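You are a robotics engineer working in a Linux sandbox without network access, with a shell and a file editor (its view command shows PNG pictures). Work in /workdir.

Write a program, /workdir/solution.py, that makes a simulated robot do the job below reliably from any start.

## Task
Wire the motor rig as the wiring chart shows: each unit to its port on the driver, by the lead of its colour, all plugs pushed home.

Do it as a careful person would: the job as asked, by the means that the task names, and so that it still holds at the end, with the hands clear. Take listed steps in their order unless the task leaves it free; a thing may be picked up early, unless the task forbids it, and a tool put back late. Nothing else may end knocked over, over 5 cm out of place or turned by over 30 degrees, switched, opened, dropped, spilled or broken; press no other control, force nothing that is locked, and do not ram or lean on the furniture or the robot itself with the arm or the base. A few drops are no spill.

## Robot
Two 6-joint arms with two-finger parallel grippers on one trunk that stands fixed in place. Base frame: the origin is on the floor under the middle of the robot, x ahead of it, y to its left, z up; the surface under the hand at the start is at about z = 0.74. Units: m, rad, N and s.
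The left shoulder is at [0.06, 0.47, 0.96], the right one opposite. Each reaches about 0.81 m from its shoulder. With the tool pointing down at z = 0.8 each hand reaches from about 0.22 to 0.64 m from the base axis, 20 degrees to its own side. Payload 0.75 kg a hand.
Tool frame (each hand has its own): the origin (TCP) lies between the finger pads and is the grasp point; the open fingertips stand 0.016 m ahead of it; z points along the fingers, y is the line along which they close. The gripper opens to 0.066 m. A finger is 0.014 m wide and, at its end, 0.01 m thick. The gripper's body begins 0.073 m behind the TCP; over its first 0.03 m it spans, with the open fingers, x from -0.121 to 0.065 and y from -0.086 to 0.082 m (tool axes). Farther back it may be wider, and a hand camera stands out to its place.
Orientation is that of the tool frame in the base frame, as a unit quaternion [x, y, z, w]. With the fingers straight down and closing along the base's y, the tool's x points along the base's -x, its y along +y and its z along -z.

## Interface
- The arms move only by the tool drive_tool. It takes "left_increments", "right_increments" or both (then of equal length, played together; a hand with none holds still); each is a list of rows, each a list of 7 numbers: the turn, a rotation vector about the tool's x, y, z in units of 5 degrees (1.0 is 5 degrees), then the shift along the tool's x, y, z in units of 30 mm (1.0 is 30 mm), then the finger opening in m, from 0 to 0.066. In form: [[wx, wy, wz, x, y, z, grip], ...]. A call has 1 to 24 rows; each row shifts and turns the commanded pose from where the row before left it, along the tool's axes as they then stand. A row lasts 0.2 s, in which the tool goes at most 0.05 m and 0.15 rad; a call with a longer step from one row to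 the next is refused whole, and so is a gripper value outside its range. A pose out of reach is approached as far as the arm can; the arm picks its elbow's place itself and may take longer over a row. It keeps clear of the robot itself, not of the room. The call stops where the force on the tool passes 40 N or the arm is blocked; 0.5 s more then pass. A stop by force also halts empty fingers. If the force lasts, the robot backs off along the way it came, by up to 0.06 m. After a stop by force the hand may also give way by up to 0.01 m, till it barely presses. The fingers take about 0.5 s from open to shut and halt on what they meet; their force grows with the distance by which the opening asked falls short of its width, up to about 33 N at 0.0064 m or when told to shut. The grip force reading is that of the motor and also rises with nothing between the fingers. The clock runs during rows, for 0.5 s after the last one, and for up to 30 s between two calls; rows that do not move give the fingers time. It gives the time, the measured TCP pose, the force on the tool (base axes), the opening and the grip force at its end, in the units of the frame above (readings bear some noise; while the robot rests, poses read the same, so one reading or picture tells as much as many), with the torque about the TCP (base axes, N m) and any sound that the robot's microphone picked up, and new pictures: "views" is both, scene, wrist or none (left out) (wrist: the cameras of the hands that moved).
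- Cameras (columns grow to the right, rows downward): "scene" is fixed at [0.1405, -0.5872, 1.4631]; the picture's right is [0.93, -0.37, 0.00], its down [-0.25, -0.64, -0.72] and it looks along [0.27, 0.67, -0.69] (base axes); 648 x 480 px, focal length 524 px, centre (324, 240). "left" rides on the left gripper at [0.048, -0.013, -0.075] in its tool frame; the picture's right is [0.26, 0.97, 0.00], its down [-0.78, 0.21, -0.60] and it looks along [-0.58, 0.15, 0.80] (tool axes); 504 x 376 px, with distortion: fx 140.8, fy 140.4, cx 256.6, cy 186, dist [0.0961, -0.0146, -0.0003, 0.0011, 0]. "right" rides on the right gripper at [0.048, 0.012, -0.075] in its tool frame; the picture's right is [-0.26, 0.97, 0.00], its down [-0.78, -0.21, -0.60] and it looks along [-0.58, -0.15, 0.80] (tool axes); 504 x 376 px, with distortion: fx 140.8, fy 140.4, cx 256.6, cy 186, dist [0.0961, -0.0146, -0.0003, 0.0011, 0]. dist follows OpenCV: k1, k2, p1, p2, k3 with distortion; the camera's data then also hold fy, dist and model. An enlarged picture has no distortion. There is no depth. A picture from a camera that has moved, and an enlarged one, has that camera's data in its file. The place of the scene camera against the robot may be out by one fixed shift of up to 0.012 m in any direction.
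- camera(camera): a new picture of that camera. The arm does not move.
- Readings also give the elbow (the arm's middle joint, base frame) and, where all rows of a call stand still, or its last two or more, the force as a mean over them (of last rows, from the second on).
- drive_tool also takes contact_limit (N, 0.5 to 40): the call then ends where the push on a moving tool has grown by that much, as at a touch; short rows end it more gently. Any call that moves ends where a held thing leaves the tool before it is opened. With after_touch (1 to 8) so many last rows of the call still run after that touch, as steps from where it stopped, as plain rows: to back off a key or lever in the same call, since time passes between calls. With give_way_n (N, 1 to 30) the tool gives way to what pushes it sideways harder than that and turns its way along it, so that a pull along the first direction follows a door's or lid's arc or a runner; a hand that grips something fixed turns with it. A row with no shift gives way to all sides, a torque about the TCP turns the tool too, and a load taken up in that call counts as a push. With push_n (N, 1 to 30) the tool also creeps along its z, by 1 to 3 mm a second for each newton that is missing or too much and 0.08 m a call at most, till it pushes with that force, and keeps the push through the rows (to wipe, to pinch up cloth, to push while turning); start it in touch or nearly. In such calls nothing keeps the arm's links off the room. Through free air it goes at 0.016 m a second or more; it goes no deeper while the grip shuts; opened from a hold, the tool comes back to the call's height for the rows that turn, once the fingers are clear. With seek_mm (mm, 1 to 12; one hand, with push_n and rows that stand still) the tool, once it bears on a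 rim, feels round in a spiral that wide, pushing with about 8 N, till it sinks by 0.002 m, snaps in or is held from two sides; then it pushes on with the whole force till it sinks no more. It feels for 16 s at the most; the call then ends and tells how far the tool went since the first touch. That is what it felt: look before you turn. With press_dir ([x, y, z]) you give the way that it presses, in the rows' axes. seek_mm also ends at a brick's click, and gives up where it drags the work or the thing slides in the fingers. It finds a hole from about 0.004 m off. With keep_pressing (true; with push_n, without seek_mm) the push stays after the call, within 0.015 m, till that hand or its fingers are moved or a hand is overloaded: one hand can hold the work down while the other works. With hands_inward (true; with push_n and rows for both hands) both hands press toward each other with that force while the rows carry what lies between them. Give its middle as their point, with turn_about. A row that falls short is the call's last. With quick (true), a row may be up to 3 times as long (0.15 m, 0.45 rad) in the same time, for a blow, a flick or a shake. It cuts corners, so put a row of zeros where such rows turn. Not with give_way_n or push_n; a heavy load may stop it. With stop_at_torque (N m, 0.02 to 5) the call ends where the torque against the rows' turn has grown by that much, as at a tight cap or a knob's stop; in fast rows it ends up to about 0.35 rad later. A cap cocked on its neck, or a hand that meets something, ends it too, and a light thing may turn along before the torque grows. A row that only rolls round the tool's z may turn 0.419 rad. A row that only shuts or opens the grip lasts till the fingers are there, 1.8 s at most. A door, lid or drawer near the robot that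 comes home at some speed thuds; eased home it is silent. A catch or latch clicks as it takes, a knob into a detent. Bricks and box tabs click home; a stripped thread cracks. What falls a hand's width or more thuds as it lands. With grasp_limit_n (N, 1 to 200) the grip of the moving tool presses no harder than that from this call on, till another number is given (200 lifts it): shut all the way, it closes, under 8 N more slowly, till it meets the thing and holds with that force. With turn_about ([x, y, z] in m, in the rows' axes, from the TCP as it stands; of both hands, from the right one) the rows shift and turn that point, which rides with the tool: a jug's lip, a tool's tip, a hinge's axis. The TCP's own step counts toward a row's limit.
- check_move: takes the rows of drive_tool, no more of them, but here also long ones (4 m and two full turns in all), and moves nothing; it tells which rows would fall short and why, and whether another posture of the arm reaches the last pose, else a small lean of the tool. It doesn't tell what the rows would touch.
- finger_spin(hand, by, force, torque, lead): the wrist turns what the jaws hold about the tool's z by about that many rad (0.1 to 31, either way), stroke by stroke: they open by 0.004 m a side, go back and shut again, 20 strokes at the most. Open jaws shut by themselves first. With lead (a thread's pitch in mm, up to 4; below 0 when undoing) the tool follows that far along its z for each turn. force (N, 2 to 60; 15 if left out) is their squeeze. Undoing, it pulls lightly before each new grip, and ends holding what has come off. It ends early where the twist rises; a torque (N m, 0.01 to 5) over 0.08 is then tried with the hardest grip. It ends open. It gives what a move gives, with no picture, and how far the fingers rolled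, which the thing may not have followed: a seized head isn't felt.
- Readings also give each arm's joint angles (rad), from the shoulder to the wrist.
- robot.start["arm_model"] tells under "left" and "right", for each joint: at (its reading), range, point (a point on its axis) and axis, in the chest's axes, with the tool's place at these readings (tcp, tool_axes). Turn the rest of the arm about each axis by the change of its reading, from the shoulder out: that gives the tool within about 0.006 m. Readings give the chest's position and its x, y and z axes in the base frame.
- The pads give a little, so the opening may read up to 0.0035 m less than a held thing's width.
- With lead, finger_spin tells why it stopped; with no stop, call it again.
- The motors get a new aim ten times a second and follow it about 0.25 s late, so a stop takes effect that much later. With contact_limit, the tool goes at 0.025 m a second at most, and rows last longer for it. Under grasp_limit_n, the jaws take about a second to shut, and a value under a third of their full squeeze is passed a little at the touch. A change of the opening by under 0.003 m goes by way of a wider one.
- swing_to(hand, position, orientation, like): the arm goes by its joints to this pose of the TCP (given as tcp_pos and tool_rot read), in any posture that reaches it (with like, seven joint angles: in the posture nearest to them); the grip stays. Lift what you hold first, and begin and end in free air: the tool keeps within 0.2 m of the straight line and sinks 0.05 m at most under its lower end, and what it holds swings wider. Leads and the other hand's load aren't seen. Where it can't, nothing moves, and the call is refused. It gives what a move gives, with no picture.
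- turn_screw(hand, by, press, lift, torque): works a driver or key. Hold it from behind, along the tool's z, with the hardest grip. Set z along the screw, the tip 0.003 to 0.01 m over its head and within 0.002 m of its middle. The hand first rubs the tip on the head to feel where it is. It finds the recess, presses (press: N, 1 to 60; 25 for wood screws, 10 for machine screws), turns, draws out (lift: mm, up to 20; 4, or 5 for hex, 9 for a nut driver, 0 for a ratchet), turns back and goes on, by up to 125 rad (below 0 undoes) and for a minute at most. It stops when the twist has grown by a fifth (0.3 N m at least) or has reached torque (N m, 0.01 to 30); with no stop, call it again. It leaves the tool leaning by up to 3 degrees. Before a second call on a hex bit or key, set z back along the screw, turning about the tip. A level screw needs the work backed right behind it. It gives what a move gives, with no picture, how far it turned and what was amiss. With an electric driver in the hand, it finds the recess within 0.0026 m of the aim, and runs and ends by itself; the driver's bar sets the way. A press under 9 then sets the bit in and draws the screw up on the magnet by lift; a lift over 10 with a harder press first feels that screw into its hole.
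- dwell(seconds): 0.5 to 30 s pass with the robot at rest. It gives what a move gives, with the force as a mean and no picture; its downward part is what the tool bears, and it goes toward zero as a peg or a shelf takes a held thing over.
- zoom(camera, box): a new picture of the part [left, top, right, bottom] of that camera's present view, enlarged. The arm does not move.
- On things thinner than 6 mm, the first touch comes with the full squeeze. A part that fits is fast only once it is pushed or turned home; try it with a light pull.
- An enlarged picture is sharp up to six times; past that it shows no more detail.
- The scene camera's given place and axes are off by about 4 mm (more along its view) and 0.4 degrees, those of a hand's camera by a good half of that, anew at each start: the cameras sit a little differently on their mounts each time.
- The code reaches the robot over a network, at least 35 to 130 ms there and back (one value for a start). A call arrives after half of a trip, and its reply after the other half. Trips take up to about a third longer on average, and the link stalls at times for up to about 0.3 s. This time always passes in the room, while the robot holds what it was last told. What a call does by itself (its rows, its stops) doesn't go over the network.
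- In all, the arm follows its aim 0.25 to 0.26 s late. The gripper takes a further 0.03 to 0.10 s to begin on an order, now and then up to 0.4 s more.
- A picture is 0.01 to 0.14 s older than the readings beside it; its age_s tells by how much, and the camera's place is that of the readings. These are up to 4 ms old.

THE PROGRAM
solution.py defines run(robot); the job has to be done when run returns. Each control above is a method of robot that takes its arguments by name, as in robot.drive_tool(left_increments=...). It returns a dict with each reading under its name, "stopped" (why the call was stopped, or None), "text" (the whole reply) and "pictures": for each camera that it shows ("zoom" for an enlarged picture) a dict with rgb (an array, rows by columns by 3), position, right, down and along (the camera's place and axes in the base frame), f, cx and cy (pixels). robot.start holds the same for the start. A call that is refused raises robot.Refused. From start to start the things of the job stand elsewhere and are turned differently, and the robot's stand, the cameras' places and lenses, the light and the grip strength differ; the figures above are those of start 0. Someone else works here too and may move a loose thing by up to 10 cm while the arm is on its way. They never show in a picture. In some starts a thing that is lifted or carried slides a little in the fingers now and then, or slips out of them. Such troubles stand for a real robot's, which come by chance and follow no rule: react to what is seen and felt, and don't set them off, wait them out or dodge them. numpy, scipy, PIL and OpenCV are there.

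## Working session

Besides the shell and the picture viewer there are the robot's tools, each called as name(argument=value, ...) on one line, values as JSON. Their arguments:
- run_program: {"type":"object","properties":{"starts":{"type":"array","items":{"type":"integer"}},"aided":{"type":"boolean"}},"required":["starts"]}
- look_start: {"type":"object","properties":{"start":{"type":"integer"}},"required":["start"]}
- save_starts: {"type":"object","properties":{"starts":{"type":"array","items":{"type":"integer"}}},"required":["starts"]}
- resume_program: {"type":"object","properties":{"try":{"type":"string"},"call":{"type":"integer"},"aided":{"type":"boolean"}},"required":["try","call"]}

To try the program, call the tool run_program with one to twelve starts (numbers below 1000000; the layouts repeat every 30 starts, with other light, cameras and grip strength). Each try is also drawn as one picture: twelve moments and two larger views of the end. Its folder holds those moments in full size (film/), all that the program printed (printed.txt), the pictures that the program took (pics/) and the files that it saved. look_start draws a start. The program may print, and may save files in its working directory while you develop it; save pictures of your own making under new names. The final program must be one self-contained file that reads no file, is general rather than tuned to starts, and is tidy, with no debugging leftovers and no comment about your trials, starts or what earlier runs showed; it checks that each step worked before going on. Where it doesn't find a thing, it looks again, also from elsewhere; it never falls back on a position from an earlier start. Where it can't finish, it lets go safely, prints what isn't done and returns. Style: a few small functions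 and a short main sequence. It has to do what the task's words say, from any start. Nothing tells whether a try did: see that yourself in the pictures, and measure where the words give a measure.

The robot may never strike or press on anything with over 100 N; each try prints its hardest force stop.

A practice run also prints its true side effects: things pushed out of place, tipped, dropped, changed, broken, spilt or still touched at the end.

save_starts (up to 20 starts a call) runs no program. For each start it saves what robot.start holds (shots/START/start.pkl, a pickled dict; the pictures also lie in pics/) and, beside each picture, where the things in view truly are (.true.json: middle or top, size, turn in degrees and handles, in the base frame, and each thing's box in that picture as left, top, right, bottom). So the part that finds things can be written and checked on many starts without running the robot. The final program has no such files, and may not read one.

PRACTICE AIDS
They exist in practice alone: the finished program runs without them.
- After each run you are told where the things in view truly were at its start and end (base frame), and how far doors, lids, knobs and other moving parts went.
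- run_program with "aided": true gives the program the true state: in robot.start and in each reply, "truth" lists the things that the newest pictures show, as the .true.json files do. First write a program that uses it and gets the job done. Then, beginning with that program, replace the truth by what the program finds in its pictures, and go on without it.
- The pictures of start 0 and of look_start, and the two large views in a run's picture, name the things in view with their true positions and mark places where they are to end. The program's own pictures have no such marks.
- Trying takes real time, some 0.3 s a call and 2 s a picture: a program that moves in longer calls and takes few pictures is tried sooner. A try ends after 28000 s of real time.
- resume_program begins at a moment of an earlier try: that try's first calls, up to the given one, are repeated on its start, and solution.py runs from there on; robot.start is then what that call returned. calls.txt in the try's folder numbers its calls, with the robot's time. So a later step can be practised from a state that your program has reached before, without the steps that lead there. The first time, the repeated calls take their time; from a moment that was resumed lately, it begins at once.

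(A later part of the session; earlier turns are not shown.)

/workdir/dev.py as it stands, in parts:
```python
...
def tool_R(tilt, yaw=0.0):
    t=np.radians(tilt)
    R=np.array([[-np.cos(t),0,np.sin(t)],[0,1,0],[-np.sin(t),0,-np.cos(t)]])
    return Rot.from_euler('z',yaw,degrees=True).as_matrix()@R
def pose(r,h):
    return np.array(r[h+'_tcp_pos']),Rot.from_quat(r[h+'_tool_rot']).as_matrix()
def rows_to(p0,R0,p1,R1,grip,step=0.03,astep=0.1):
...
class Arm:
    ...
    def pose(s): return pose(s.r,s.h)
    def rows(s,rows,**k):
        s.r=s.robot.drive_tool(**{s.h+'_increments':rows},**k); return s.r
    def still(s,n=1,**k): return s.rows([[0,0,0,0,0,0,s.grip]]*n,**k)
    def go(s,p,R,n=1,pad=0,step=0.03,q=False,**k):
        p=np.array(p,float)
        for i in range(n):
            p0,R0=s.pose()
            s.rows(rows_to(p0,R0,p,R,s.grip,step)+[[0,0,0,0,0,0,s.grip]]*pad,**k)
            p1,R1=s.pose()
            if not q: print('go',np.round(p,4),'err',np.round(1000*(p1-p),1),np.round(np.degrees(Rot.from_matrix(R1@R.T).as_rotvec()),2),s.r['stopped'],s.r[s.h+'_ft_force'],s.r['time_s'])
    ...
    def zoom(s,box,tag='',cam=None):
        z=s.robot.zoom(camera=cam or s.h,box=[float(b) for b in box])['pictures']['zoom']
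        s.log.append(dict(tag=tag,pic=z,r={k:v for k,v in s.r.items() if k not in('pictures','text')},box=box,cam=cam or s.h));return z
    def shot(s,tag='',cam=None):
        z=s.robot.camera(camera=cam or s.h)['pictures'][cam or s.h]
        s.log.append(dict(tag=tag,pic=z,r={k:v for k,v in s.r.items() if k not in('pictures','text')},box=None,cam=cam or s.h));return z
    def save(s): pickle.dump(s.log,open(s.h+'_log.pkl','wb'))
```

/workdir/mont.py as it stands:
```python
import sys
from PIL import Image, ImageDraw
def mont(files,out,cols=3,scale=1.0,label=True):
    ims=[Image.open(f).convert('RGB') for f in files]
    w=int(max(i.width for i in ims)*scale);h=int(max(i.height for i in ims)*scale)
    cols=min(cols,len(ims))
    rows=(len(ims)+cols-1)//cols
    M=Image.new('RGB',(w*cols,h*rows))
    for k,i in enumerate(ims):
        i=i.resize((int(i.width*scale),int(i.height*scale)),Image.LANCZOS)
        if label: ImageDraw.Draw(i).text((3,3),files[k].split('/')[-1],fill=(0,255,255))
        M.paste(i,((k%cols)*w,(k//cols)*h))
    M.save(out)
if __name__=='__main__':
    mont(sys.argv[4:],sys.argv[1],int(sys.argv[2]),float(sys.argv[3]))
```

run_program(starts=[0])

```text
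start 0: the program ran to its end; ended at 88 s after 109 calls; force stops 0; side effects: none; picture: runs/004_start0/film.png
truly, at the start (base frame, m): red lead middle [0.305, 0.22, 0.744]; red plug middle [0.416, 0.227, 0.746], turned -97.0 degrees; red plug middle [0.41, 0.183, 0.746], turned -98.0 degrees; yellow lead middle [0.313, 0.02, 0.743]; yellow plug middle [0.423, 0.003, 0.746], turned -110.0 degrees; yellow plug middle [0.408, -0.038, 0.746], turned -110.0 degrees; blue lead middle [0.359, 0.267, 0.743]; blue plug middle [0.446, 0.337, 0.746], turned -63.0 degrees; blue plug middle [0.466, 0.298, 0.746], turned -63.0 degrees; orange lead middle [0.281, -0.262, 0.743]; orange plug middle [0.381, -0.212, 0.746], turned -75.0 degrees; orange plug middle [0.392, -0.255, 0.746], turned -75.0 degrees; white lead middle [0.339, 0.133, 0.743]; white plug middle [0.449, 0.123, 0.746], turned -106.0 degrees; white plug middle [0.437, 0.081, 0.746], turned -106.0 degrees; green lead middle [0.232, -0.102, 0.742]
truly, at the end (base frame, m): red lead middle [0.305, 0.22, 0.744]; yellow lead middle [0.313, 0.02, 0.743]; yellow plug middle [0.423, 0.003, 0.746], turned -110.0 degrees; yellow plug middle [0.408, -0.038, 0.746], turned -110.0 degrees; blue lead middle [0.359, 0.267, 0.743]; blue plug middle [0.446, 0.337, 0.746], turned -63.0 degrees; blue plug middle [0.466, 0.298, 0.746], turned -63.0 degrees; orange lead middle [0.281, -0.262, 0.743]; orange plug middle [0.381, -0.212, 0.746], turned -75.0 degrees; orange plug middle [0.392, -0.255, 0.746], turned -75.0 degrees; white lead middle [0.339, 0.133, 0.743]; white plug middle [0.449, 0.123, 0.746], turned -106.0 degrees; white plug middle [0.437, 0.081, 0.746], turned -106.0 degrees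; green lead middle [0.232, -0.102, 0.742]; green plug middle [0.342, -0.09, 0.746], turned -95.0 degrees; green plug middle [0.338, -0.134, 0.746], turned -95.0 degrees
.7, -0.7] 44.4
go [ 0.49  -0.2    0.815] err [-3.5 -0.4 -8.6] [-0.24  0.93 -0.42] None [3.2, 4.3, -3.1] 47.7
go [ 0.49  -0.2    0.815] err [-0.4 -0.3 -0.1] [-0.14  0.2   0.08] None [3.3, 3.3, -3.1] 48.9
go [ 0.49  -0.13   0.815] err [ 1.9 -1.1 17.1] [ 0.94 -1.43  0.02] None [-2.5, -4.7, 0.9] 50.6
go [ 0.49  -0.13   0.815] err [ 0.6 -0.6  1.4] [ 0.14 -0.13 -0.08] None [-2.9, -4.8, 0.5] 51.8
go [ 0.49  -0.06   0.815] err [ 1.5 -1.  -1.2] [-0.14  0.34  0.08] None [-3.5, -6.9, 0.8] 53.6
go [ 0.49  -0.06   0.815] err [ 0.1  1.7 -0.2] [-0.06 -0.27  0.22] None [-1.8, -2.1, 1.0] 54.8
go [0.49  0.01  0.815] err [ 1.4 -0.6  0.1] [ 0.17  0.09 -0.19] None [-5.2, -9.5, 0.3] 56.5
go [0.49  0.01  0.815] err [ 0.3  0.6 -0.3] [0.11 0.09 0.03] None [-5.3, -8.4, 2.1] 57.7
go [0.49  0.08  0.815] err [  1.  -44.7   4.2] [ 0.69 -0.6   0.07] None [-1.7, -1.8, 0.9] 59.0
go [0.49  0.08  0.815] err [ -0.5 -45.7  -0.2] [ 0.22 -0.27  0.06] None [-4.5, -6.4, 1.7] 59.7
go [0.49  0.15  0.815] err [  -1.  -114.2   -0.3] [ 0.11 -0.27  0.03] None [-4.7, -8.2, 0.6] 60.7
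go [0.49  0.15  0.815] err [  -2.  -113.7   -0.3] [ 0.08 -0.27  0.14] None [-4.3, -8.0, 1.1] 61.7
go [ 0.4  -0.2   0.95] err [  0.5   4.3 -12.2] [-0.64  0.45  0.18] None [3.5, 4.3, -1.6] 64.5
go [0.44 0.3  0.9 ] err [-0.3 -3.3  8.1] [-0.64 -0.27  0.18] None [0.5, -0.5, 2.3] 66.5
go [0.49  0.36  0.815] err [-4.1  1.7 -6.5] [ 0.14  0.57 -0.08] None [-3.1, 1.1, 2.3] 68.5
go [0.49  0.36  0.815] err [ 0.6  1.4 -3.1] [ 0.36  0.2  -0.02] None [-3.4, 1.8, 0.7] 69.6
go [0.49  0.29  0.815] err [1.3 0.5 4.5] [-0.05 -0.49 -0.25] None [-3.8, 2.5, 1.1] 71.4
go [0.49  0.29  0.815] err [ 0.2 -0.3  0.3] [ 0.02 -0.13  0.36] None [-2.7, 3.2, 1.7] 72.5
go [0.49  0.22  0.815] err [0.7 1.5 0.8] [0.11 0.2  0.03] None [-4.2, 2.6, 1.8] 74.3
go [0.49  0.22  0.815] err [ 1.1 -1.4  0.9] [-0.39 -0.27  0.13] None [0.5, -0.4, 2.8] 75.5
go [0.49  0.15  0.815] err [-0.7  2.3 -3.6] [ 0.26 -0.02 -0.52] None [-4.2, 4.4, 1.5] 77.3
go [0.49  0.15  0.815] err [ 0.9 -0.5  0.2] [ 0.08 -0.13  0.14] None [-4.2, 4.2, 0.4] 78.5
go [0.49  0.08  0.815] err [-0.4 -0.1 -0.8] [0.27 0.34 0.31] None [-5.5, 5.8, 1.0] 80.2
go [0.49  0.08  0.815] err [ 1.  -1.4  0. ] [ 0.03 -0.13 -0.11] None [0.0, -0.5, 0.6] 81.4
go [0.49  0.01  0.815] err [-0.3  2.2  0. ] [ 0.14 -0.13 -0.08] None [-4.5, 8.0, 0.8] 83.2
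go [0.49  0.01  0.815] err [ 0.2 -0.2 -0.1] [-0.31 -0.02  0.27] None [-6.7, 7.5, 0.6] 84.3
go [0.4  0.3  0.95] err [ 1.7 -4.4 -4.4] [ 0.12  0.45 -0.44] None [3.3, -2.6, 0.1] 87.5
```

```bash
cd /workdir && head -46 runs/004_start0/printed.txt; P=runs/004_start0/pics; ls $P/*.png | wc -l; python3 mont.py v/a.png 3 1 $(ls $P/*.png | sed -n '4,6p;10,12p;25,27p')
```

```text
go [ 0.44 -0.07  0.84] err [-1.   4.  11.1] [ 0.97 -0.02 -0.09] None [0.3, 0.1, 2.1] 2.6
shift [0 0 0] got [ 0.6  0.  -1.2] [-0.14 -0.14  0.08] None [0.3, 0.9, 2.8] 3.4
shift [0 0 0] got [-0.1 -0.2 -0.3] [-0.    0.03  0.  ] None [0.8, 1.2, 2.3] 4.2
shift [0 0 0] got [ 0.  -0.2 -0.2] [-0.11  0.   -0.03] None [0.7, 0.4, 2.0] 4.9
shift [0 0 0] got [ 0.  -0.1 -0.5] [ 0.08 -0.    0.14] None [-0.3, 0.4, 2.4] 5.7
go [ 0.44 -0.07  0.84] err [0.9 1.7 1. ] [ 0.22 -0.16  0.06] None [-0.6, 2.3, 2.5] 6.7
go [ 0.44 -0.07  0.84] err [-0.3 -0.1 -2.2] [ 0.03  0.09 -0.11] None [-1.7, -2.4, 0.8] 7.6
go [ 0.44 -0.07  0.84] err [ 0.1 -0.6 -2.2] [-0.22 -0.02 -0.06] None [0.5, 0.5, 1.2] 8.6
go [ 0.44 -0.07  0.84] err [ 0.1 -1.2 -2.4] [-0.22 -0.02 -0.06] None [0.8, 1.2, 0.3] 9.6
shift [2. 0. 0.] got [ 0.1 -0.2 -0.2] [-0.11  0.   -0.03] None [-1.3, -1.9, 0.7] 10.5
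shift [2. 0. 0.] got [ 1.1 -1.   0. ] [-0.14  0.    0.08] None [-3.5, -3.8, 0.4] 11.5
shift [2. 0. 0.] got [ 2.1 -0.5  0.7] [0. 0. 0.] None [-3.8, -5.1, 0.6] 12.4
shift [2. 0. 0.] got [ 1.8 -0.3  1.1] [0.11 0.   0.03] None [-4.6, -6.1, 0.8] 13.4
shift [2. 0. 0.] got [ 2.6 -0.3  0.1] [0. 0. 0.] None [-4.1, -5.4, 1.0] 14.4
shift [2. 0. 0.] got [1.4 0.  0.3] [0. 0. 0.] None [-3.2, -5.0, -0.2] 15.3
shift [-2.  0.  0.] got [0.3 0.4 0.1] [0. 0. 0.] None [-2.0, -3.1, 1.7] 16.3
shift [-2.  0.  0.] got [-0.6  0.6 -0.1] [ 0.17 -0.   -0.19] None [-0.7, -1.4, 0.9] 17.3
shift [-2.  0.  0.] got [-0.7 -1.3 -1.7] [-0.16 -0.   -0.28] None [1.5, 1.6, 0.8] 18.2
shift [-2.  0.  0.] got [-2.1  0.1 -1.1] [-0.03  0.11  0.11] None [1.4, 2.5, 1.1] 19.2
shift [-2.  0.  0.] got [-2.5 -0.2 -1.9] [-0.22  0.11 -0.06] None [1.0, 2.1, 0.1] 20.2
shift [-2.  0.  0.] got [-2.7 -0.3 -1.8] [-0.25  0.25  0.05] None [2.2, 3.7, -0.2] 21.2
shift [0. 2. 0.] got [-1.1  1.  -0.2] [-0.03  0.    0.11] None [-0.3, -1.7, -0.9] 22.1
shift [0. 2. 0.] got [-0.8  1.2  0.9] [-0.03 -0.11  0.11] None [-2.9, -3.7, 1.1] 23.1
shift [0. 2. 0.] got [0.  2.5 2.6] [ 0.14 -0.25 -0.08] None [-3.0, -4.7, -0.2] 24.1
shift [0. 2. 0.] got [1.6 2.3 2.8] [ 0.39 -0.11 -0.13] None [-3.1, -5.8, 0.8] 25.0
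shift [0. 2. 0.] got [-0.3  1.3  0. ] [0. 0. 0.] None [-3.5, -6.1, 1.2] 26.0
shift [0. 2. 0.] got [ 0.3  2.  -0.2] [ 0.03 -0.   -0.11] None [-3.0, -5.3, 1.6] 27.0
shift [ 0. -2.  0.] got [ 0.   0.1 -0.1] [-0.03  0.    0.11] None [0.4, -0.7, 1.4] 27.9
shift [ 0. -2.  0.] got [-1.  -0.8 -1.7] [-0.14  0.11  0.08] None [1.3, 3.1, 1.7] 28.9
shift [ 0. -2.  0.] got [-0.9 -1.2 -1.9] [-0.14  0.25  0.08] None [1.9, 3.2, 1.8] 29.9
shift [ 0. -2.  0.] got [-0.6 -2.9 -3.2] [-0.28  0.11  0.16] None [2.2, 3.7, 0.3] 30.8
shift [ 0. -2.  0.] got [-0.1 -2.1 -2.1] [-0.33  0.11 -0.09] None [2.7, 4.2, 0.0] 31.8
shift [ 0. -2.  0.] got [-1.  -3.4 -3.7] [-0.25  0.25  0.05] None [2.9, 5.1, -1.8] 32.8
shift [0. 0. 2.] got [ 0.1 -0.1  0. ] [0. 0. 0.] None [2.0, 3.4, -1.9] 33.7
shift [0. 0. 2.] got [-0.3 -0.4 -0.1] [-0.03  0.11  0.11] None [1.2, 3.7, -2.4] 34.7
shift [0. 0. 2.] got [-0.3 -0.8  0.1] [-0.33  0.11 -0.09] None [0.9, 0.7, -1.9] 35.6
shift [0. 0. 2.] got [-0.2 -0.4  0.2] [-0.14  0.25  0.08] None [0.3, 1.5, -3.0] 36.6
shift [0. 0. 2.] got [ 0.1 -0.5  1.1] [0. 0. 0.] None [1.5, 2.3, -4.4] 37.6
shift [0. 0. 2.] got [ 0.  -0.7  0.4] [-0.19  0.11 -0.17] None [1.1, 0.8, -3.7] 38.5
shift [ 0.  0. -2.] got [0.1 0.1 0.5] [0. 0. 0.] None [1.7, 3.6, -3.1] 39.5
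shift [ 0.  0. -2.] got [0.  0.1 0.5] [0.11 0.   0.03] None [0.5, 0.0, -1.9] 40.5
shift [ 0.  0. -2.] got [0.4 0.5 0.5] [ 0.25 -0.25 -0.05] None [2.1, 2.9, -1.4] 41.5
shift [ 0.  0. -2.] got [0.6 0.9 0.4] [ 0.33 -0.22  0.09] None [2.0, 2.5, -0.2] 42.4
shift [ 0.  0. -2.] got [0.8 0.7 0.2] [ 0.14 -0.   -0.08] None [1.9, 2.4, -0.6] 43.4
shift [ 0.  0. -2.] got [0.4 0.9 0.5] [ 0.22 -0.25  0.06] None [1.6, 1.7, -0.7] 44.4
go [ 0.49  -0.2    0.815] err [-3.5 -0.4 -8.6] [-0.24  0.93 -0.42] None [3.2, 4.3, -3.1] 47.7
39
```

View /workdir/v/a.png

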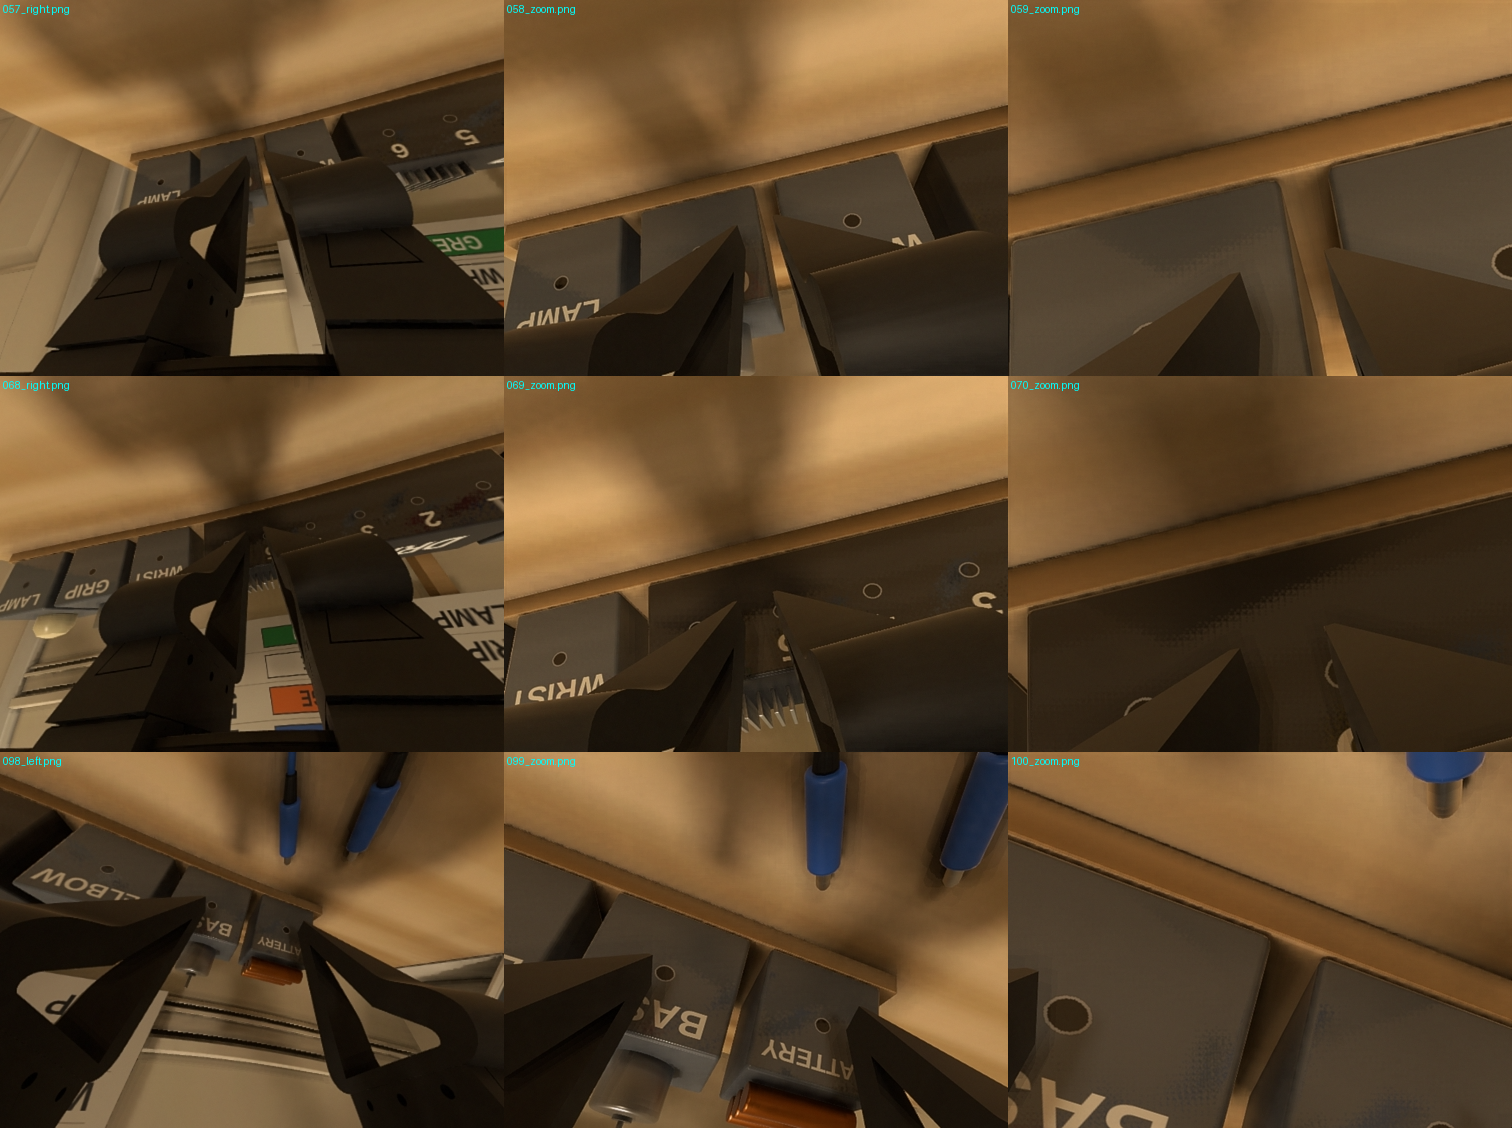

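```bash
cd /workdir && cat > solution.py <<'E'
import sys; sys.path.insert(0,'/workdir')
from dev import *
def run(robot):
    a=Arm(robot,'right');b=Arm(robot,'left')
    b.go([0.25,0.45,1.1],tool_R(0),q=True)
    a.go([0.42,0.0,0.97],tool_R(45),n=2,pad=3,q=True)
    a.still(8)
    a.shot('w')
    for x in range(40,440,95):
        for y in (0,70,140,210):
            a.zoom([x,y,x+101,y+75],'wa')
    a.go([0.25,-0.35,1.0],tool_R(0),q=True)
    a.go([0.05,-0.2,1.1],tool_R(0),q=True)
    a.shot('s','scene')
    for x,y in [(300,110),(340,180),(390,250),(450,310),(400,0),(400,100),(480,80),(480,180),(250,160),(290,240),(300,340)]:
        a.zoom([x,y,x+162,y+120],'sz','scene')
    a.save()
E
```

```text
(no output)
```

run_program(starts=[0])

```text
start 0: the program crashed; ended at 10 s after 22 calls; force stops 0; side effects: none; picture: runs/005_start0/film.png
truly, at the start (base frame, m): red lead middle [0.305, 0.22, 0.744]; red plug middle [0.416, 0.227, 0.746], turned -97.0 degrees; red plug middle [0.41, 0.183, 0.746], turned -98.0 degrees; yellow lead middle [0.313, 0.02, 0.743]; yellow plug middle [0.423, 0.003, 0.746], turned -110.0 degrees; yellow plug middle [0.408, -0.038, 0.746], turned -110.0 degrees; blue lead middle [0.359, 0.267, 0.743]; blue plug middle [0.446, 0.337, 0.746], turned -63.0 degrees; blue plug middle [0.466, 0.298, 0.746], turned -63.0 degrees; orange lead middle [0.281, -0.262, 0.743]; orange plug middle [0.381, -0.212, 0.746], turned -75.0 degrees; orange plug middle [0.392, -0.255, 0.746], turned -75.0 degrees; white lead middle [0.339, 0.133, 0.743]; white plug middle [0.449, 0.123, 0.746], turned -106.0 degrees; white plug middle [0.437, 0.081, 0.746], turned -106.0 degrees; green lead middle [0.232, -0.102, 0.742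]
truly, at the end (base frame, m): red lead middle [0.305, 0.22, 0.744]; red plug middle [0.416, 0.227, 0.746], turned -97.0 degrees; red plug middle [0.41, 0.183, 0.746], turned -98.0 degrees; yellow lead middle [0.313, 0.02, 0.743]; yellow plug middle [0.423, 0.003, 0.746], turned -110.0 degrees; yellow plug middle [0.408, -0.038, 0.746], turned -110.0 degrees; blue lead middle [0.359, 0.267, 0.743]; blue plug middle [0.446, 0.337, 0.746], turned -63.0 degrees; blue plug middle [0.466, 0.298, 0.746], turned -63.0 degrees; orange lead middle [0.281, -0.262, 0.743]; orange plug middle [0.381, -0.212, 0.746], turned -75.0 degrees; orange plug middle [0.392, -0.255, 0.746], turned -75.0 degrees; white lead middle [0.339, 0.133, 0.743]; white plug middle [0.449, 0.123, 0.746], turned -106.0 degrees; white plug middle [0.437, 0.081, 0.746], turned -106.0 degrees; green lead middle [0.232, -0.102, 0.742]
Traceback (most recent call last):
  File "solution.py", line 11, in run
    a.zoom([x,y,x+101,y+75],'wa')
    ~~~~~~^^^^^^^^^^^^^^^^^^^^^^^
  File "/workdir/dev.py", line 39, in zoom
    z=s.robot.zoom(camera=cam or s.h,box=[float(b) for b in box])['pictures']['zoom']
      ~~~~~~~~~~~~^^^^^^^^^^^^^^^^^^^^^^^^^^^^^^^^^^^^^^^^^^^^^^^
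Refused: 521.0 is not a number from 0 to 504
```

```bash
cd /workdir && sed -i 's/range(40,440,95)/range(20,401,95)/' solution.py
```

```text
(no output)
```

run_program(starts=[0])

```text
start 0: the program ran to its end; ended at 16 s after 39 calls; force stops 0; side effects: none; picture: runs/006_start0/film.png
truly, at the start (base frame, m): red lead middle [0.305, 0.22, 0.744]; red plug middle [0.416, 0.227, 0.746], turned -97.0 degrees; red plug middle [0.41, 0.183, 0.746], turned -98.0 degrees; yellow lead middle [0.313, 0.02, 0.743]; yellow plug middle [0.423, 0.003, 0.746], turned -110.0 degrees; yellow plug middle [0.408, -0.038, 0.746], turned -110.0 degrees; blue lead middle [0.359, 0.267, 0.743]; blue plug middle [0.446, 0.337, 0.746], turned -63.0 degrees; blue plug middle [0.466, 0.298, 0.746], turned -63.0 degrees; orange lead middle [0.281, -0.262, 0.743]; orange plug middle [0.381, -0.212, 0.746], turned -75.0 degrees; orange plug middle [0.392, -0.255, 0.746], turned -75.0 degrees; white lead middle [0.339, 0.133, 0.743]; white plug middle [0.449, 0.123, 0.746], turned -106.0 degrees; white plug middle [0.437, 0.081, 0.746], turned -106.0 degrees; green lead middle [0.232, -0.102, 0.742]
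truly, at the end (base frame, m): red lead middle [0.305, 0.22, 0.744]; red plug middle [0.416, 0.227, 0.746], turned -97.0 degrees; red plug middle [0.41, 0.183, 0.746], turned -98.0 degrees; yellow lead middle [0.313, 0.02, 0.743]; yellow plug middle [0.423, 0.003, 0.746], turned -110.0 degrees; yellow plug middle [0.408, -0.038, 0.746], turned -110.0 degrees; blue lead middle [0.359, 0.267, 0.743]; blue plug middle [0.446, 0.337, 0.746], turned -63.0 degrees; blue plug middle [0.466, 0.298, 0.746], turned -63.0 degrees; orange lead middle [0.281, -0.262, 0.743]; orange plug middle [0.381, -0.212, 0.746], turned -75.0 degrees; orange plug middle [0.392, -0.255, 0.746], turned -75.0 degrees; white lead middle [0.339, 0.133, 0.743]; white plug middle [0.449, 0.123, 0.746], turned -106.0 degrees; white plug middle [0.437, 0.081, 0.746], turned -106.0 degrees; green lead middle [0.232, -0.102, 0.742]
```

```bash
cd /workdir && cat > geo.py <<'E'
import numpy as np, cv2, pickle, json
from scipy.spatial.transform import Rotation as Rot
from scipy.optimize import least_squares
np.set_printoptions(suppress=True,linewidth=200,precision=4)
def camR(p):
    R=np.array([p['right'],p['down'],p['along']]).T
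    u,s,v=np.linalg.svd(R);return u@v
def proj(p,X,R=None,c=None):
    R=camR(p) if R is None else R; c=p['position'] if c is None else c
    Y=(np.asarray(X)-c)@R
    z=np.maximum(Y[...,2],1e-6)
    x=Y[...,0]/z;y=Y[...,1]/z
    if 'dist' in p:
        k1,k2,p1,p2,k3=p['dist'];r2=np.minimum(x*x+y*y,5)
        g=1+k1*r2+k2*r2*r2+k3*r2**3
        x,y=x*g+2*p1*x*y+p2*(r2+2*x*x),y*g+p1*(r2+2*y*y)+2*p2*x*y
    return np.stack([p['f']*x+p['cx'],p.get('fy',p['f'])*y+p['cy']],-1)
def rect(pics,o,u,v,nu,nv,R=None,c=None):
    U,V=np.meshgrid(np.arange(nu),np.arange(nv))
    X=np.array(o)+U[...,None]*np.array(u)+V[...,None]*np.array(v)
    out=np.zeros((nv,nu,3),np.uint8)
    for p in pics:
        q=proj(p,X,R,c).astype(np.float32)-0.5
        h,w=p['rgb'].shape[:2]
        m=(q[...,0]>0)&(q[...,0]<w-1)&(q[...,1]>0)&(q[...,1]<h-1)
        out[m]=cv2.remap(p['rgb'],q[...,0],q[...,1],cv2.INTER_LINEAR)[m]
    return out
def save(n,im): cv2.imwrite('/workdir/v/'+n+'.png',im[...,::-1] if im.ndim==3 else im)
E
python3 - <<'E'
from geo import *
L=pickle.load(open('runs/006_start0/right_log.pkl','rb'))
w=[l['pic'] for l in L if l['tag'] in('w','wa')]
s=[l['pic'] for l in L if l['tag'] in('s','sz')]
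print(w[0]['position'],w[-1]['position'])
# mosaic as undistorted image
p=w[1];R=camR(p);f=400
a=rect(w,p['position']+R@np.array([-700/f,-520/f,1]),R[:,0]/f,R[:,1]/f,1400,850)
save('a',a[::-1,::-1])
b=rect(s,[0.75,0.45,0.746],[0,-0.0006,0],[-0.0006,0,0],1400,800)
save('b',b)
E
```

```text
[0.3337 0.0121 0.9912] [0.3336 0.0121 0.9907]
```

View /workdir/v/a.png

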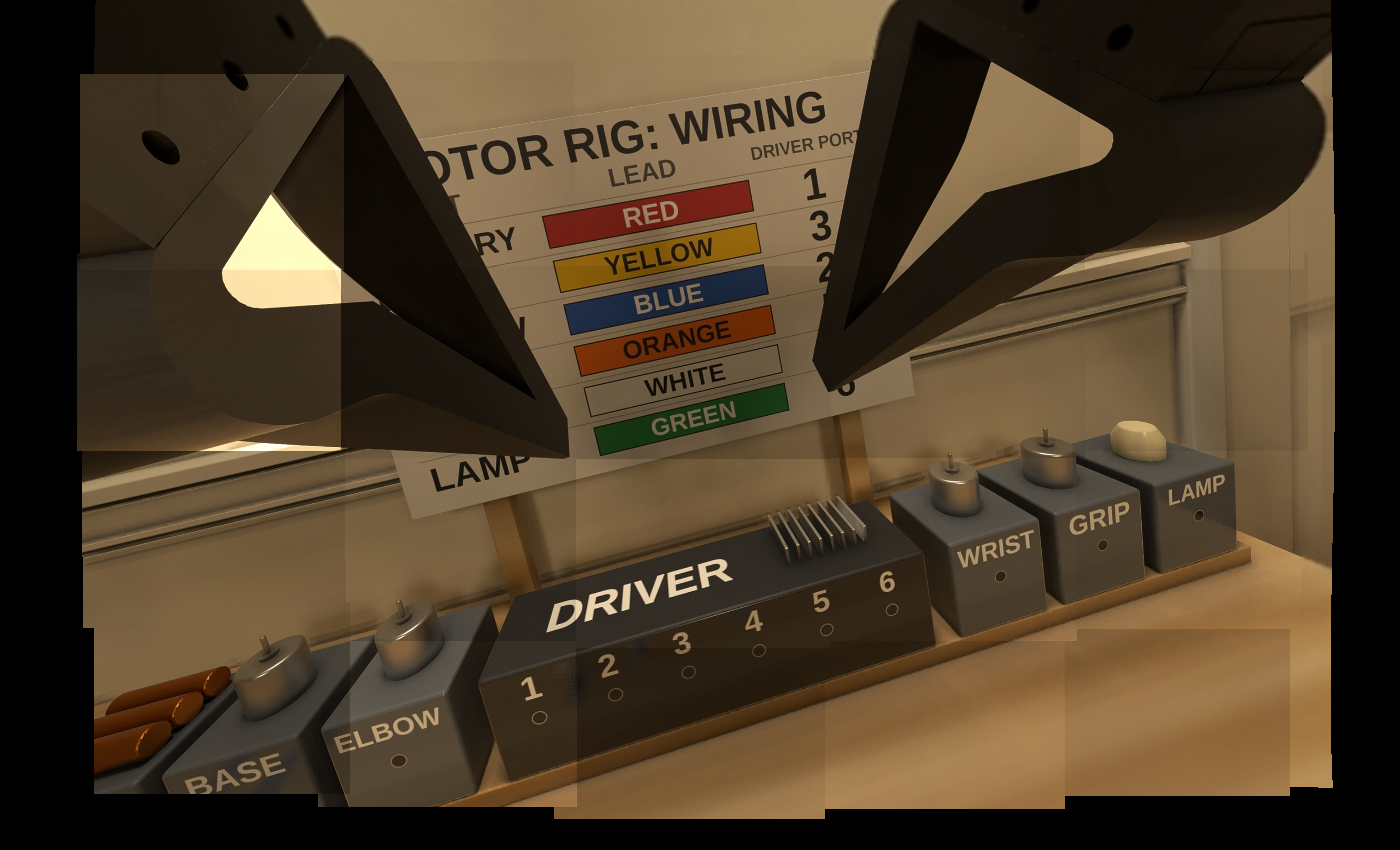

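View /workdir/v/b.png

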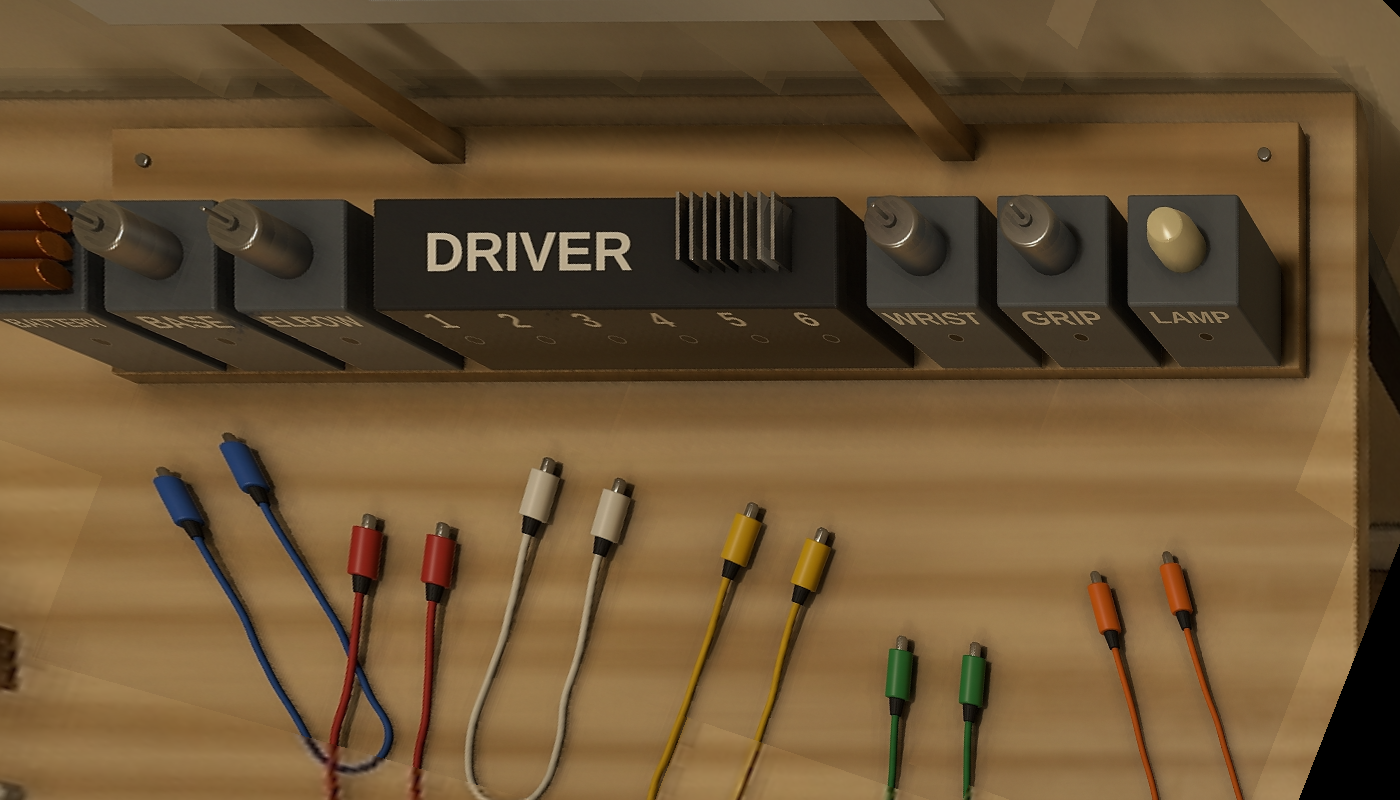

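```bash
cd /workdir && cat > ba.py <<'E'
from geo import *
L=pickle.load(open('runs/006_start0/right_log.pkl','rb'))
w=[l['pic'] for l in L if l['tag'] in('w','wa')]
s=[l['pic'] for l in L if l['tag'] in('s','sz')]
pw=w[1];Rw=camR(pw);cw=pw['position'];Rs=camR(s[0]);cs=s[0]['position']
ra=lambda u,v:np.array([(1399-u-700)/400,(849-v-520)/400])
def rb(u,v):
    Y=(np.array([0.75-0.0006*v,0.45-0.0006*u,0.746])-cs)@Rs;return Y[:2]/Y[2]
Ys=[.31,.24,.17,.10,.06,.02,-.02,-.06,-.10,-.17,-.24,-.31]
def model(m):
    zs,zt,t,D,xf,Lp,xc,cz0,cy,bz,bp,bh,by0,by1,hw,hd=m
    A=[];B=[]
    for y,p in zip(Ys[2:],[(398,761),(539,718),(615,695),(688,672),(758,650),(826,630),(892,610),(1000,576),(1102,545),(1199,515)]):A.append(((0,y,zs),p))
    for y,p in zip(Ys,[(101,342),(227,341),(351,341),(475,340),(546,340),(617,340),(688,339),(760,339),(831,339),(957,338),(1081,337),(1206,337)]):B.append(((0,y,zs),p))
    B+=[((0,-.31+hw,zt),(1130,306)),((0,-.31-hw,zt),(1239,306)),((D,-.31+hw,zt),(1128,195)),((D,-.31-hw,zt),(1237,195)),((0,hd,zt),(375,310)),((0,-hd,zt),(838,308)),((D,hd,zt),(374,200)),((D,-hd,zt),(836,197)),((0,-hd,t),(914,368)),((0,-.31-hw,t),(1282,366)),((xf,-Lp,0),(1309,378)),((xf,-Lp,t),(1302,368)),((xf,Lp,0),(134,383)),((xf,Lp,t),(113,372))]
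    A+=[((0,hd,zt),(479,684)),((0,hd,t),(510,781)),((0,-hd,t),(936,644)),((0,-hd,zt),(922,552)),((D,hd,zt),(512,595)),((0,-.31-hw,zt),(1234,463)),((0,-.31-hw,t),(1237,541)),((xf,-Lp,0),(1251,561)),((xf,-Lp,t),(1251,547)),((0,-.17-hw,t),(1047,609)),((0,-.17+hw,t),(962,637))]
    A+=[((xc,cy,cz0),(413,519)),((xc,-cy,cz0),(915,395))]
    bars=[((542,216),(749,180),(754,210),(549,248)),((553,261),(756,223),(761,252),(560,292)),((564,305),(764,265),(768,293),(570,335)),((574,347),(771,306),(775,333),(580,376)),((584,388),(778,345),(782,372),(590,416)),((594,428),(785,383),(789,410),(599,456))]
    for i,b in enumerate(bars):
        z=bz-bp*i
        A+=[((xc,by0,z+bh/2),b[0]),((xc,by1,z+bh/2),b[1]),((xc,by1,z-bh/2),b[2]),((xc,by0,z-bh/2),b[3])]
    B+=[((xc,cy,cz0),(106,24)),((xc,-cy,cz0),(942,19))]
    return A,B
plugs=[((0.381,-0.212),(1105,609.5)),((0.466,0.298),(246.5,468.5)),((0.446,0.337),(181,503)),((0.449,0.123),(540,497)),((0.437,0.081),(611,517)),((0.423,0.003),(741,540)),((0.408,-0.038),(811,565)),((0.392,-0.255),(1177,590)),((0.416,0.227),(365,553)),((0.41,0.183),(437,561))]
def unpack(x):
    Rr=Rot.from_euler('z',x[2]).as_matrix();o=np.array([x[0],x[1],0.74])
    return Rr,o,Rot.from_rotvec(x[3:6]).as_matrix()@Rw,cw+x[6:9],Rot.from_rotvec(x[9:12]).as_matrix()@Rs,cs+x[12:15]
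def res(x):
    Rr,o,R1,c1,R2,c2=unpack(x);A,B=model(x[15:]);r=[]
    for X,p in A:
        Y=(Rr@X+o-c1)@R1;r+=list((Y[:2]/Y[2]-ra(*p))*400)
    for X,p in B:
        Y=(Rr@X+o-c2)@R2;r+=list((Y[:2]/Y[2]-rb(*p))*1600)
    for X,p in plugs:
        Y=(np.array([*X,0.746])-c2)@R2;r+=list((Y[:2]/Y[2]-rb(*p))*1200)
    r+=list(x[9:12]/0.007)+list(x[12:15]/0.01)
    return np.array(r)
x0=np.r_[0.52,0.03,0,np.zeros(12),0.045,0.07,0.01,0.06,-0.005,0.35,0.1,0.12,0.18,0.3,0.03,0.025,0.06,-0.06,0.03,0.125]
S=least_squares(res,x0);x=S.x
if __name__=='__main__':
    print('rms',np.sqrt(np.mean(S.fun**2)),np.abs(S.fun).max())
    print('rig',x[:2],np.degrees(x[2]));print('wrist err',np.degrees(x[3:6]),x[6:9]);print('scene err',np.degrees(x[9:12]),x[12:15])
    print(dict(zip('zs,zt,t,D,xf,Lp,xc,cz0,cy,bz,bp,bh,by0,by1,hw,hd'.split(','),np.round(x[15:],4).tolist())))
    Rr,o,R1,c1,R2,c2=unpack(x)
    a=rect(s,Rr@[0,0.36,0.08]+o,Rr@[0,-0.0004,0],[0,0,-0.0004],1800,220,R2,c2)
    b=rect(w,Rr@[0,0.36,0.08]+o,Rr@[0,-0.0004,0],[0,0,-0.0004],1800,220,R1,c1)
    save('a',np.clip(np.vstack([a,b])*1.6,0,255).astype(np.uint8))
E
python3 ba.py
```

```text
rms 0.8945292544676795 6.685360369875948
rig [0.5196 0.0198] -0.024925747796752256
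wrist err [ 0.1612 -1.2823  2.4783] [-0.0093  0.0063  0.002 ]
scene err [ 0.4147  0.4083 -0.0645] [ 0.0059  0.0031 -0.0144]
{'zs': 0.044, 'zt': 0.0727, 't': 0.0125, 'D': 0.0587, 'xf': -0.0003, 'Lp': 0.3504, 'xc': 0.1183, 'cz0': 0.1143, 'cy': 0.2093, 'bz': 0.3054, 'bp': 0.0331, 'bh': 0.0231, 'by0': 0.0625, 'by1': -0.0962, 'hw': 0.0291, 'hd': 0.124}
```

View /workdir/v/a.png

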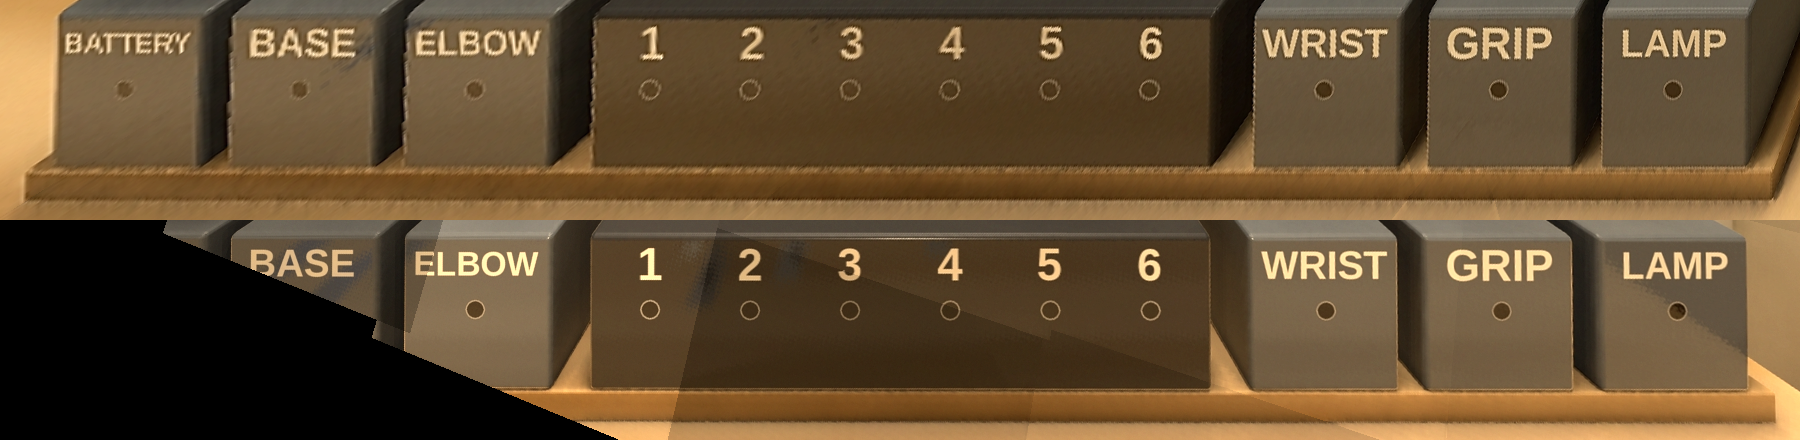

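```bash
cd /workdir && cat > solution.py <<'E'
import sys; sys.path.insert(0,'/workdir')
from dev import *
def run(robot):
    rng=np.random.default_rng(0)
    rec=[]
    for h,sg in (('right',-1),('left',1)):
        a=Arm(robot,h)
        o='left' if h=='right' else 'right'
        a.r=robot.drive_tool(**{o+'_increments':[[0,0,0,0,0,0,0.066]]})
        if h=='right':
            b=Arm(robot,o);b.go([0.28,0.42,1.05],tool_R(0),q=True)
            cp,cR=pose(robot.start,h)
        else:
            cp,cR=pose(robot.start,h);cp,cR=np.array([0.28,0.42,1.05]),tool_R(0)
        def cmd(p,R,pad=2,tag=''):
            nonlocal cp,cR
            a.rows(rows_to(cp,cR,np.array(p),R,a.grip)+[[0,0,0,0,0,0,a.grip]]*pad)
            cp,cR=np.array(p,float),R
            rec.append(dict(h=h,cp=cp,cR=cR,tag=tag,r={k:v for k,v in a.r.items() if k not in('pictures',)}))
            if a.r['stopped']: print(a.r['stopped'])
        for t in (60,80):
            cmd([0.33,sg*0.06,1.0],tool_R(t),4)
            a.shot('survey');a.zoom([100,0,410,230],'survey')
        a.grip=0.011
        for y,t in ((0.04,35),(0.15,35),(0.27,45)):
            c=np.array([0.475,sg*y,0.81]);R0=tool_R(t)
            cmd(c+[-0.03,0,0.06],R0);cmd(c,R0)
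            for i in range(14):
                cmd(c+rng.uniform(-1,1,3)*[0.012,0.02,0.025],Rot.from_rotvec(rng.normal(0,0.02,3)).as_matrix()@R0,3,'rand')
                a.zoom([110,30,400,246],'rand')
                if i%5==0:
                    cmd(cp,cR,10,'rest')
        a.grip=0.066
        cmd([0.28,sg*0.42,1.05],tool_R(0))
        a.save()
    pickle.dump((rec,robot.start['arm_model']),open('rec.pkl','wb'))
E
```

```text
(no output)
```

run_program(starts=[0,1])

```text
start 0: the program ran to its end; ended at 223 s after 215 calls; force stops 0; side effects: none; picture: runs/007_start0/film.png
truly, at the start (base frame, m): red lead middle [0.305, 0.22, 0.744]; red plug middle [0.416, 0.227, 0.746], turned -97.0 degrees; red plug middle [0.41, 0.183, 0.746], turned -98.0 degrees; yellow lead middle [0.313, 0.02, 0.743]; yellow plug middle [0.423, 0.003, 0.746], turned -110.0 degrees; yellow plug middle [0.408, -0.038, 0.746], turned -110.0 degrees; blue lead middle [0.359, 0.267, 0.743]; blue plug middle [0.446, 0.337, 0.746], turned -63.0 degrees; blue plug middle [0.466, 0.298, 0.746], turned -63.0 degrees; orange lead middle [0.281, -0.262, 0.743]; orange plug middle [0.381, -0.212, 0.746], turned -75.0 degrees; orange plug middle [0.392, -0.255, 0.746], turned -75.0 degrees; white lead middle [0.339, 0.133, 0.743]; white plug middle [0.449, 0.123, 0.746], turned -106.0 degrees; white plug middle [0.437, 0.081, 0.746], turned -106.0 degrees; green lead middle [0.232, -0.102, 0.742]
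truly, at the end (base frame, m): red lead middle [0.305, 0.22, 0.744]; red plug middle [0.416, 0.227, 0.746], turned -97.0 degrees; red plug middle [0.41, 0.183, 0.746], turned -98.0 degrees; yellow lead middle [0.313, 0.02, 0.743]; yellow plug middle [0.423, 0.003, 0.746], turned -110.0 degrees; yellow plug middle [0.408, -0.038, 0.746], turned -110.0 degrees; blue lead middle [0.359, 0.267, 0.743]; blue plug middle [0.446, 0.337, 0.746], turned -63.0 degrees; blue plug middle [0.466, 0.298, 0.746], turned -63.0 degrees; orange lead middle [0.281, -0.262, 0.743]; orange plug middle [0.381, -0.212, 0.746], turned -75.0 degrees; orange plug middle [0.392, -0.255, 0.746], turned -75.0 degrees; white lead middle [0.339, 0.133, 0.743]; white plug middle [0.449, 0.123, 0.746], turned -106.0 degrees; white plug middle [0.437, 0.081, 0.746], turned -106.0 degrees; green lead middle [0.232, -0.102, 0.742]

start 1: the program ran to its end; ended at 233 s after 215 calls; force stops 0; side effects: none; picture: runs/007_start1/film.png
truly, at the start (base frame, m): red lead middle [0.345, 0.14, 0.743]; red plug middle [0.453, 0.158, 0.746], turned -89.0 degrees; red plug middle [0.455, 0.114, 0.746], turned -97.0 degrees; yellow lead middle [0.334, -0.075, 0.743]; yellow plug middle [0.443, -0.096, 0.746], turned -112.0 degrees; yellow plug middle [0.426, -0.137, 0.746], turned -112.0 degrees; blue lead middle [0.327, 0.236, 0.744]; blue plug middle [0.433, 0.267, 0.746], turned 110.0 degrees; blue plug middle [0.429, 0.215, 0.746], turned 76.0 degrees; orange lead middle [0.325, -0.34, 0.743]; orange plug middle [0.429, -0.302, 0.746], turned -81.0 degrees; orange plug middle [0.436, -0.345, 0.746], turned -81.0 degrees; white lead middle [0.286, 0.027, 0.743]; white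 plug middle [0.395, 0.006, 0.746], turned -113.0 degrees; white plug middle [0.378, -0.035, 0.746], turned -113.0 degrees; green lead middle [0.36, -0.249, 0.743]
truly, at the end (base frame, m): red lead middle [0.345, 0.14, 0.743]; red plug middle [0.453, 0.158, 0.746], turned -89.0 degrees; red plug middle [0.455, 0.114, 0.746], turned -97.0 degrees; yellow lead middle [0.334, -0.075, 0.743]; yellow plug middle [0.443, -0.096, 0.746], turned -112.0 degrees; yellow plug middle [0.426, -0.137, 0.746], turned -112.0 degrees; blue lead middle [0.327, 0.236, 0.744]; blue plug middle [0.433, 0.267, 0.746], turned 110.0 degrees; blue plug middle [0.429, 0.215, 0.746], turned 76.0 degrees; orange lead middle [0.325, -0.34, 0.743]; orange plug middle [0.429, -0.302, 0.746], turned -81.0 degrees; orange plug middle [0.436, -0.345, 0.746], turned -81.0 degrees; white lead middle [0.286, 0.027, 0.743]; white plug middle [0.395, 0.006, 0.746], turned -113.0 degrees; white plug middle [0.378, -0.035, 0.746], turned -113.0 degrees; green lead middle [0.36, -0.249, 0.743]
```

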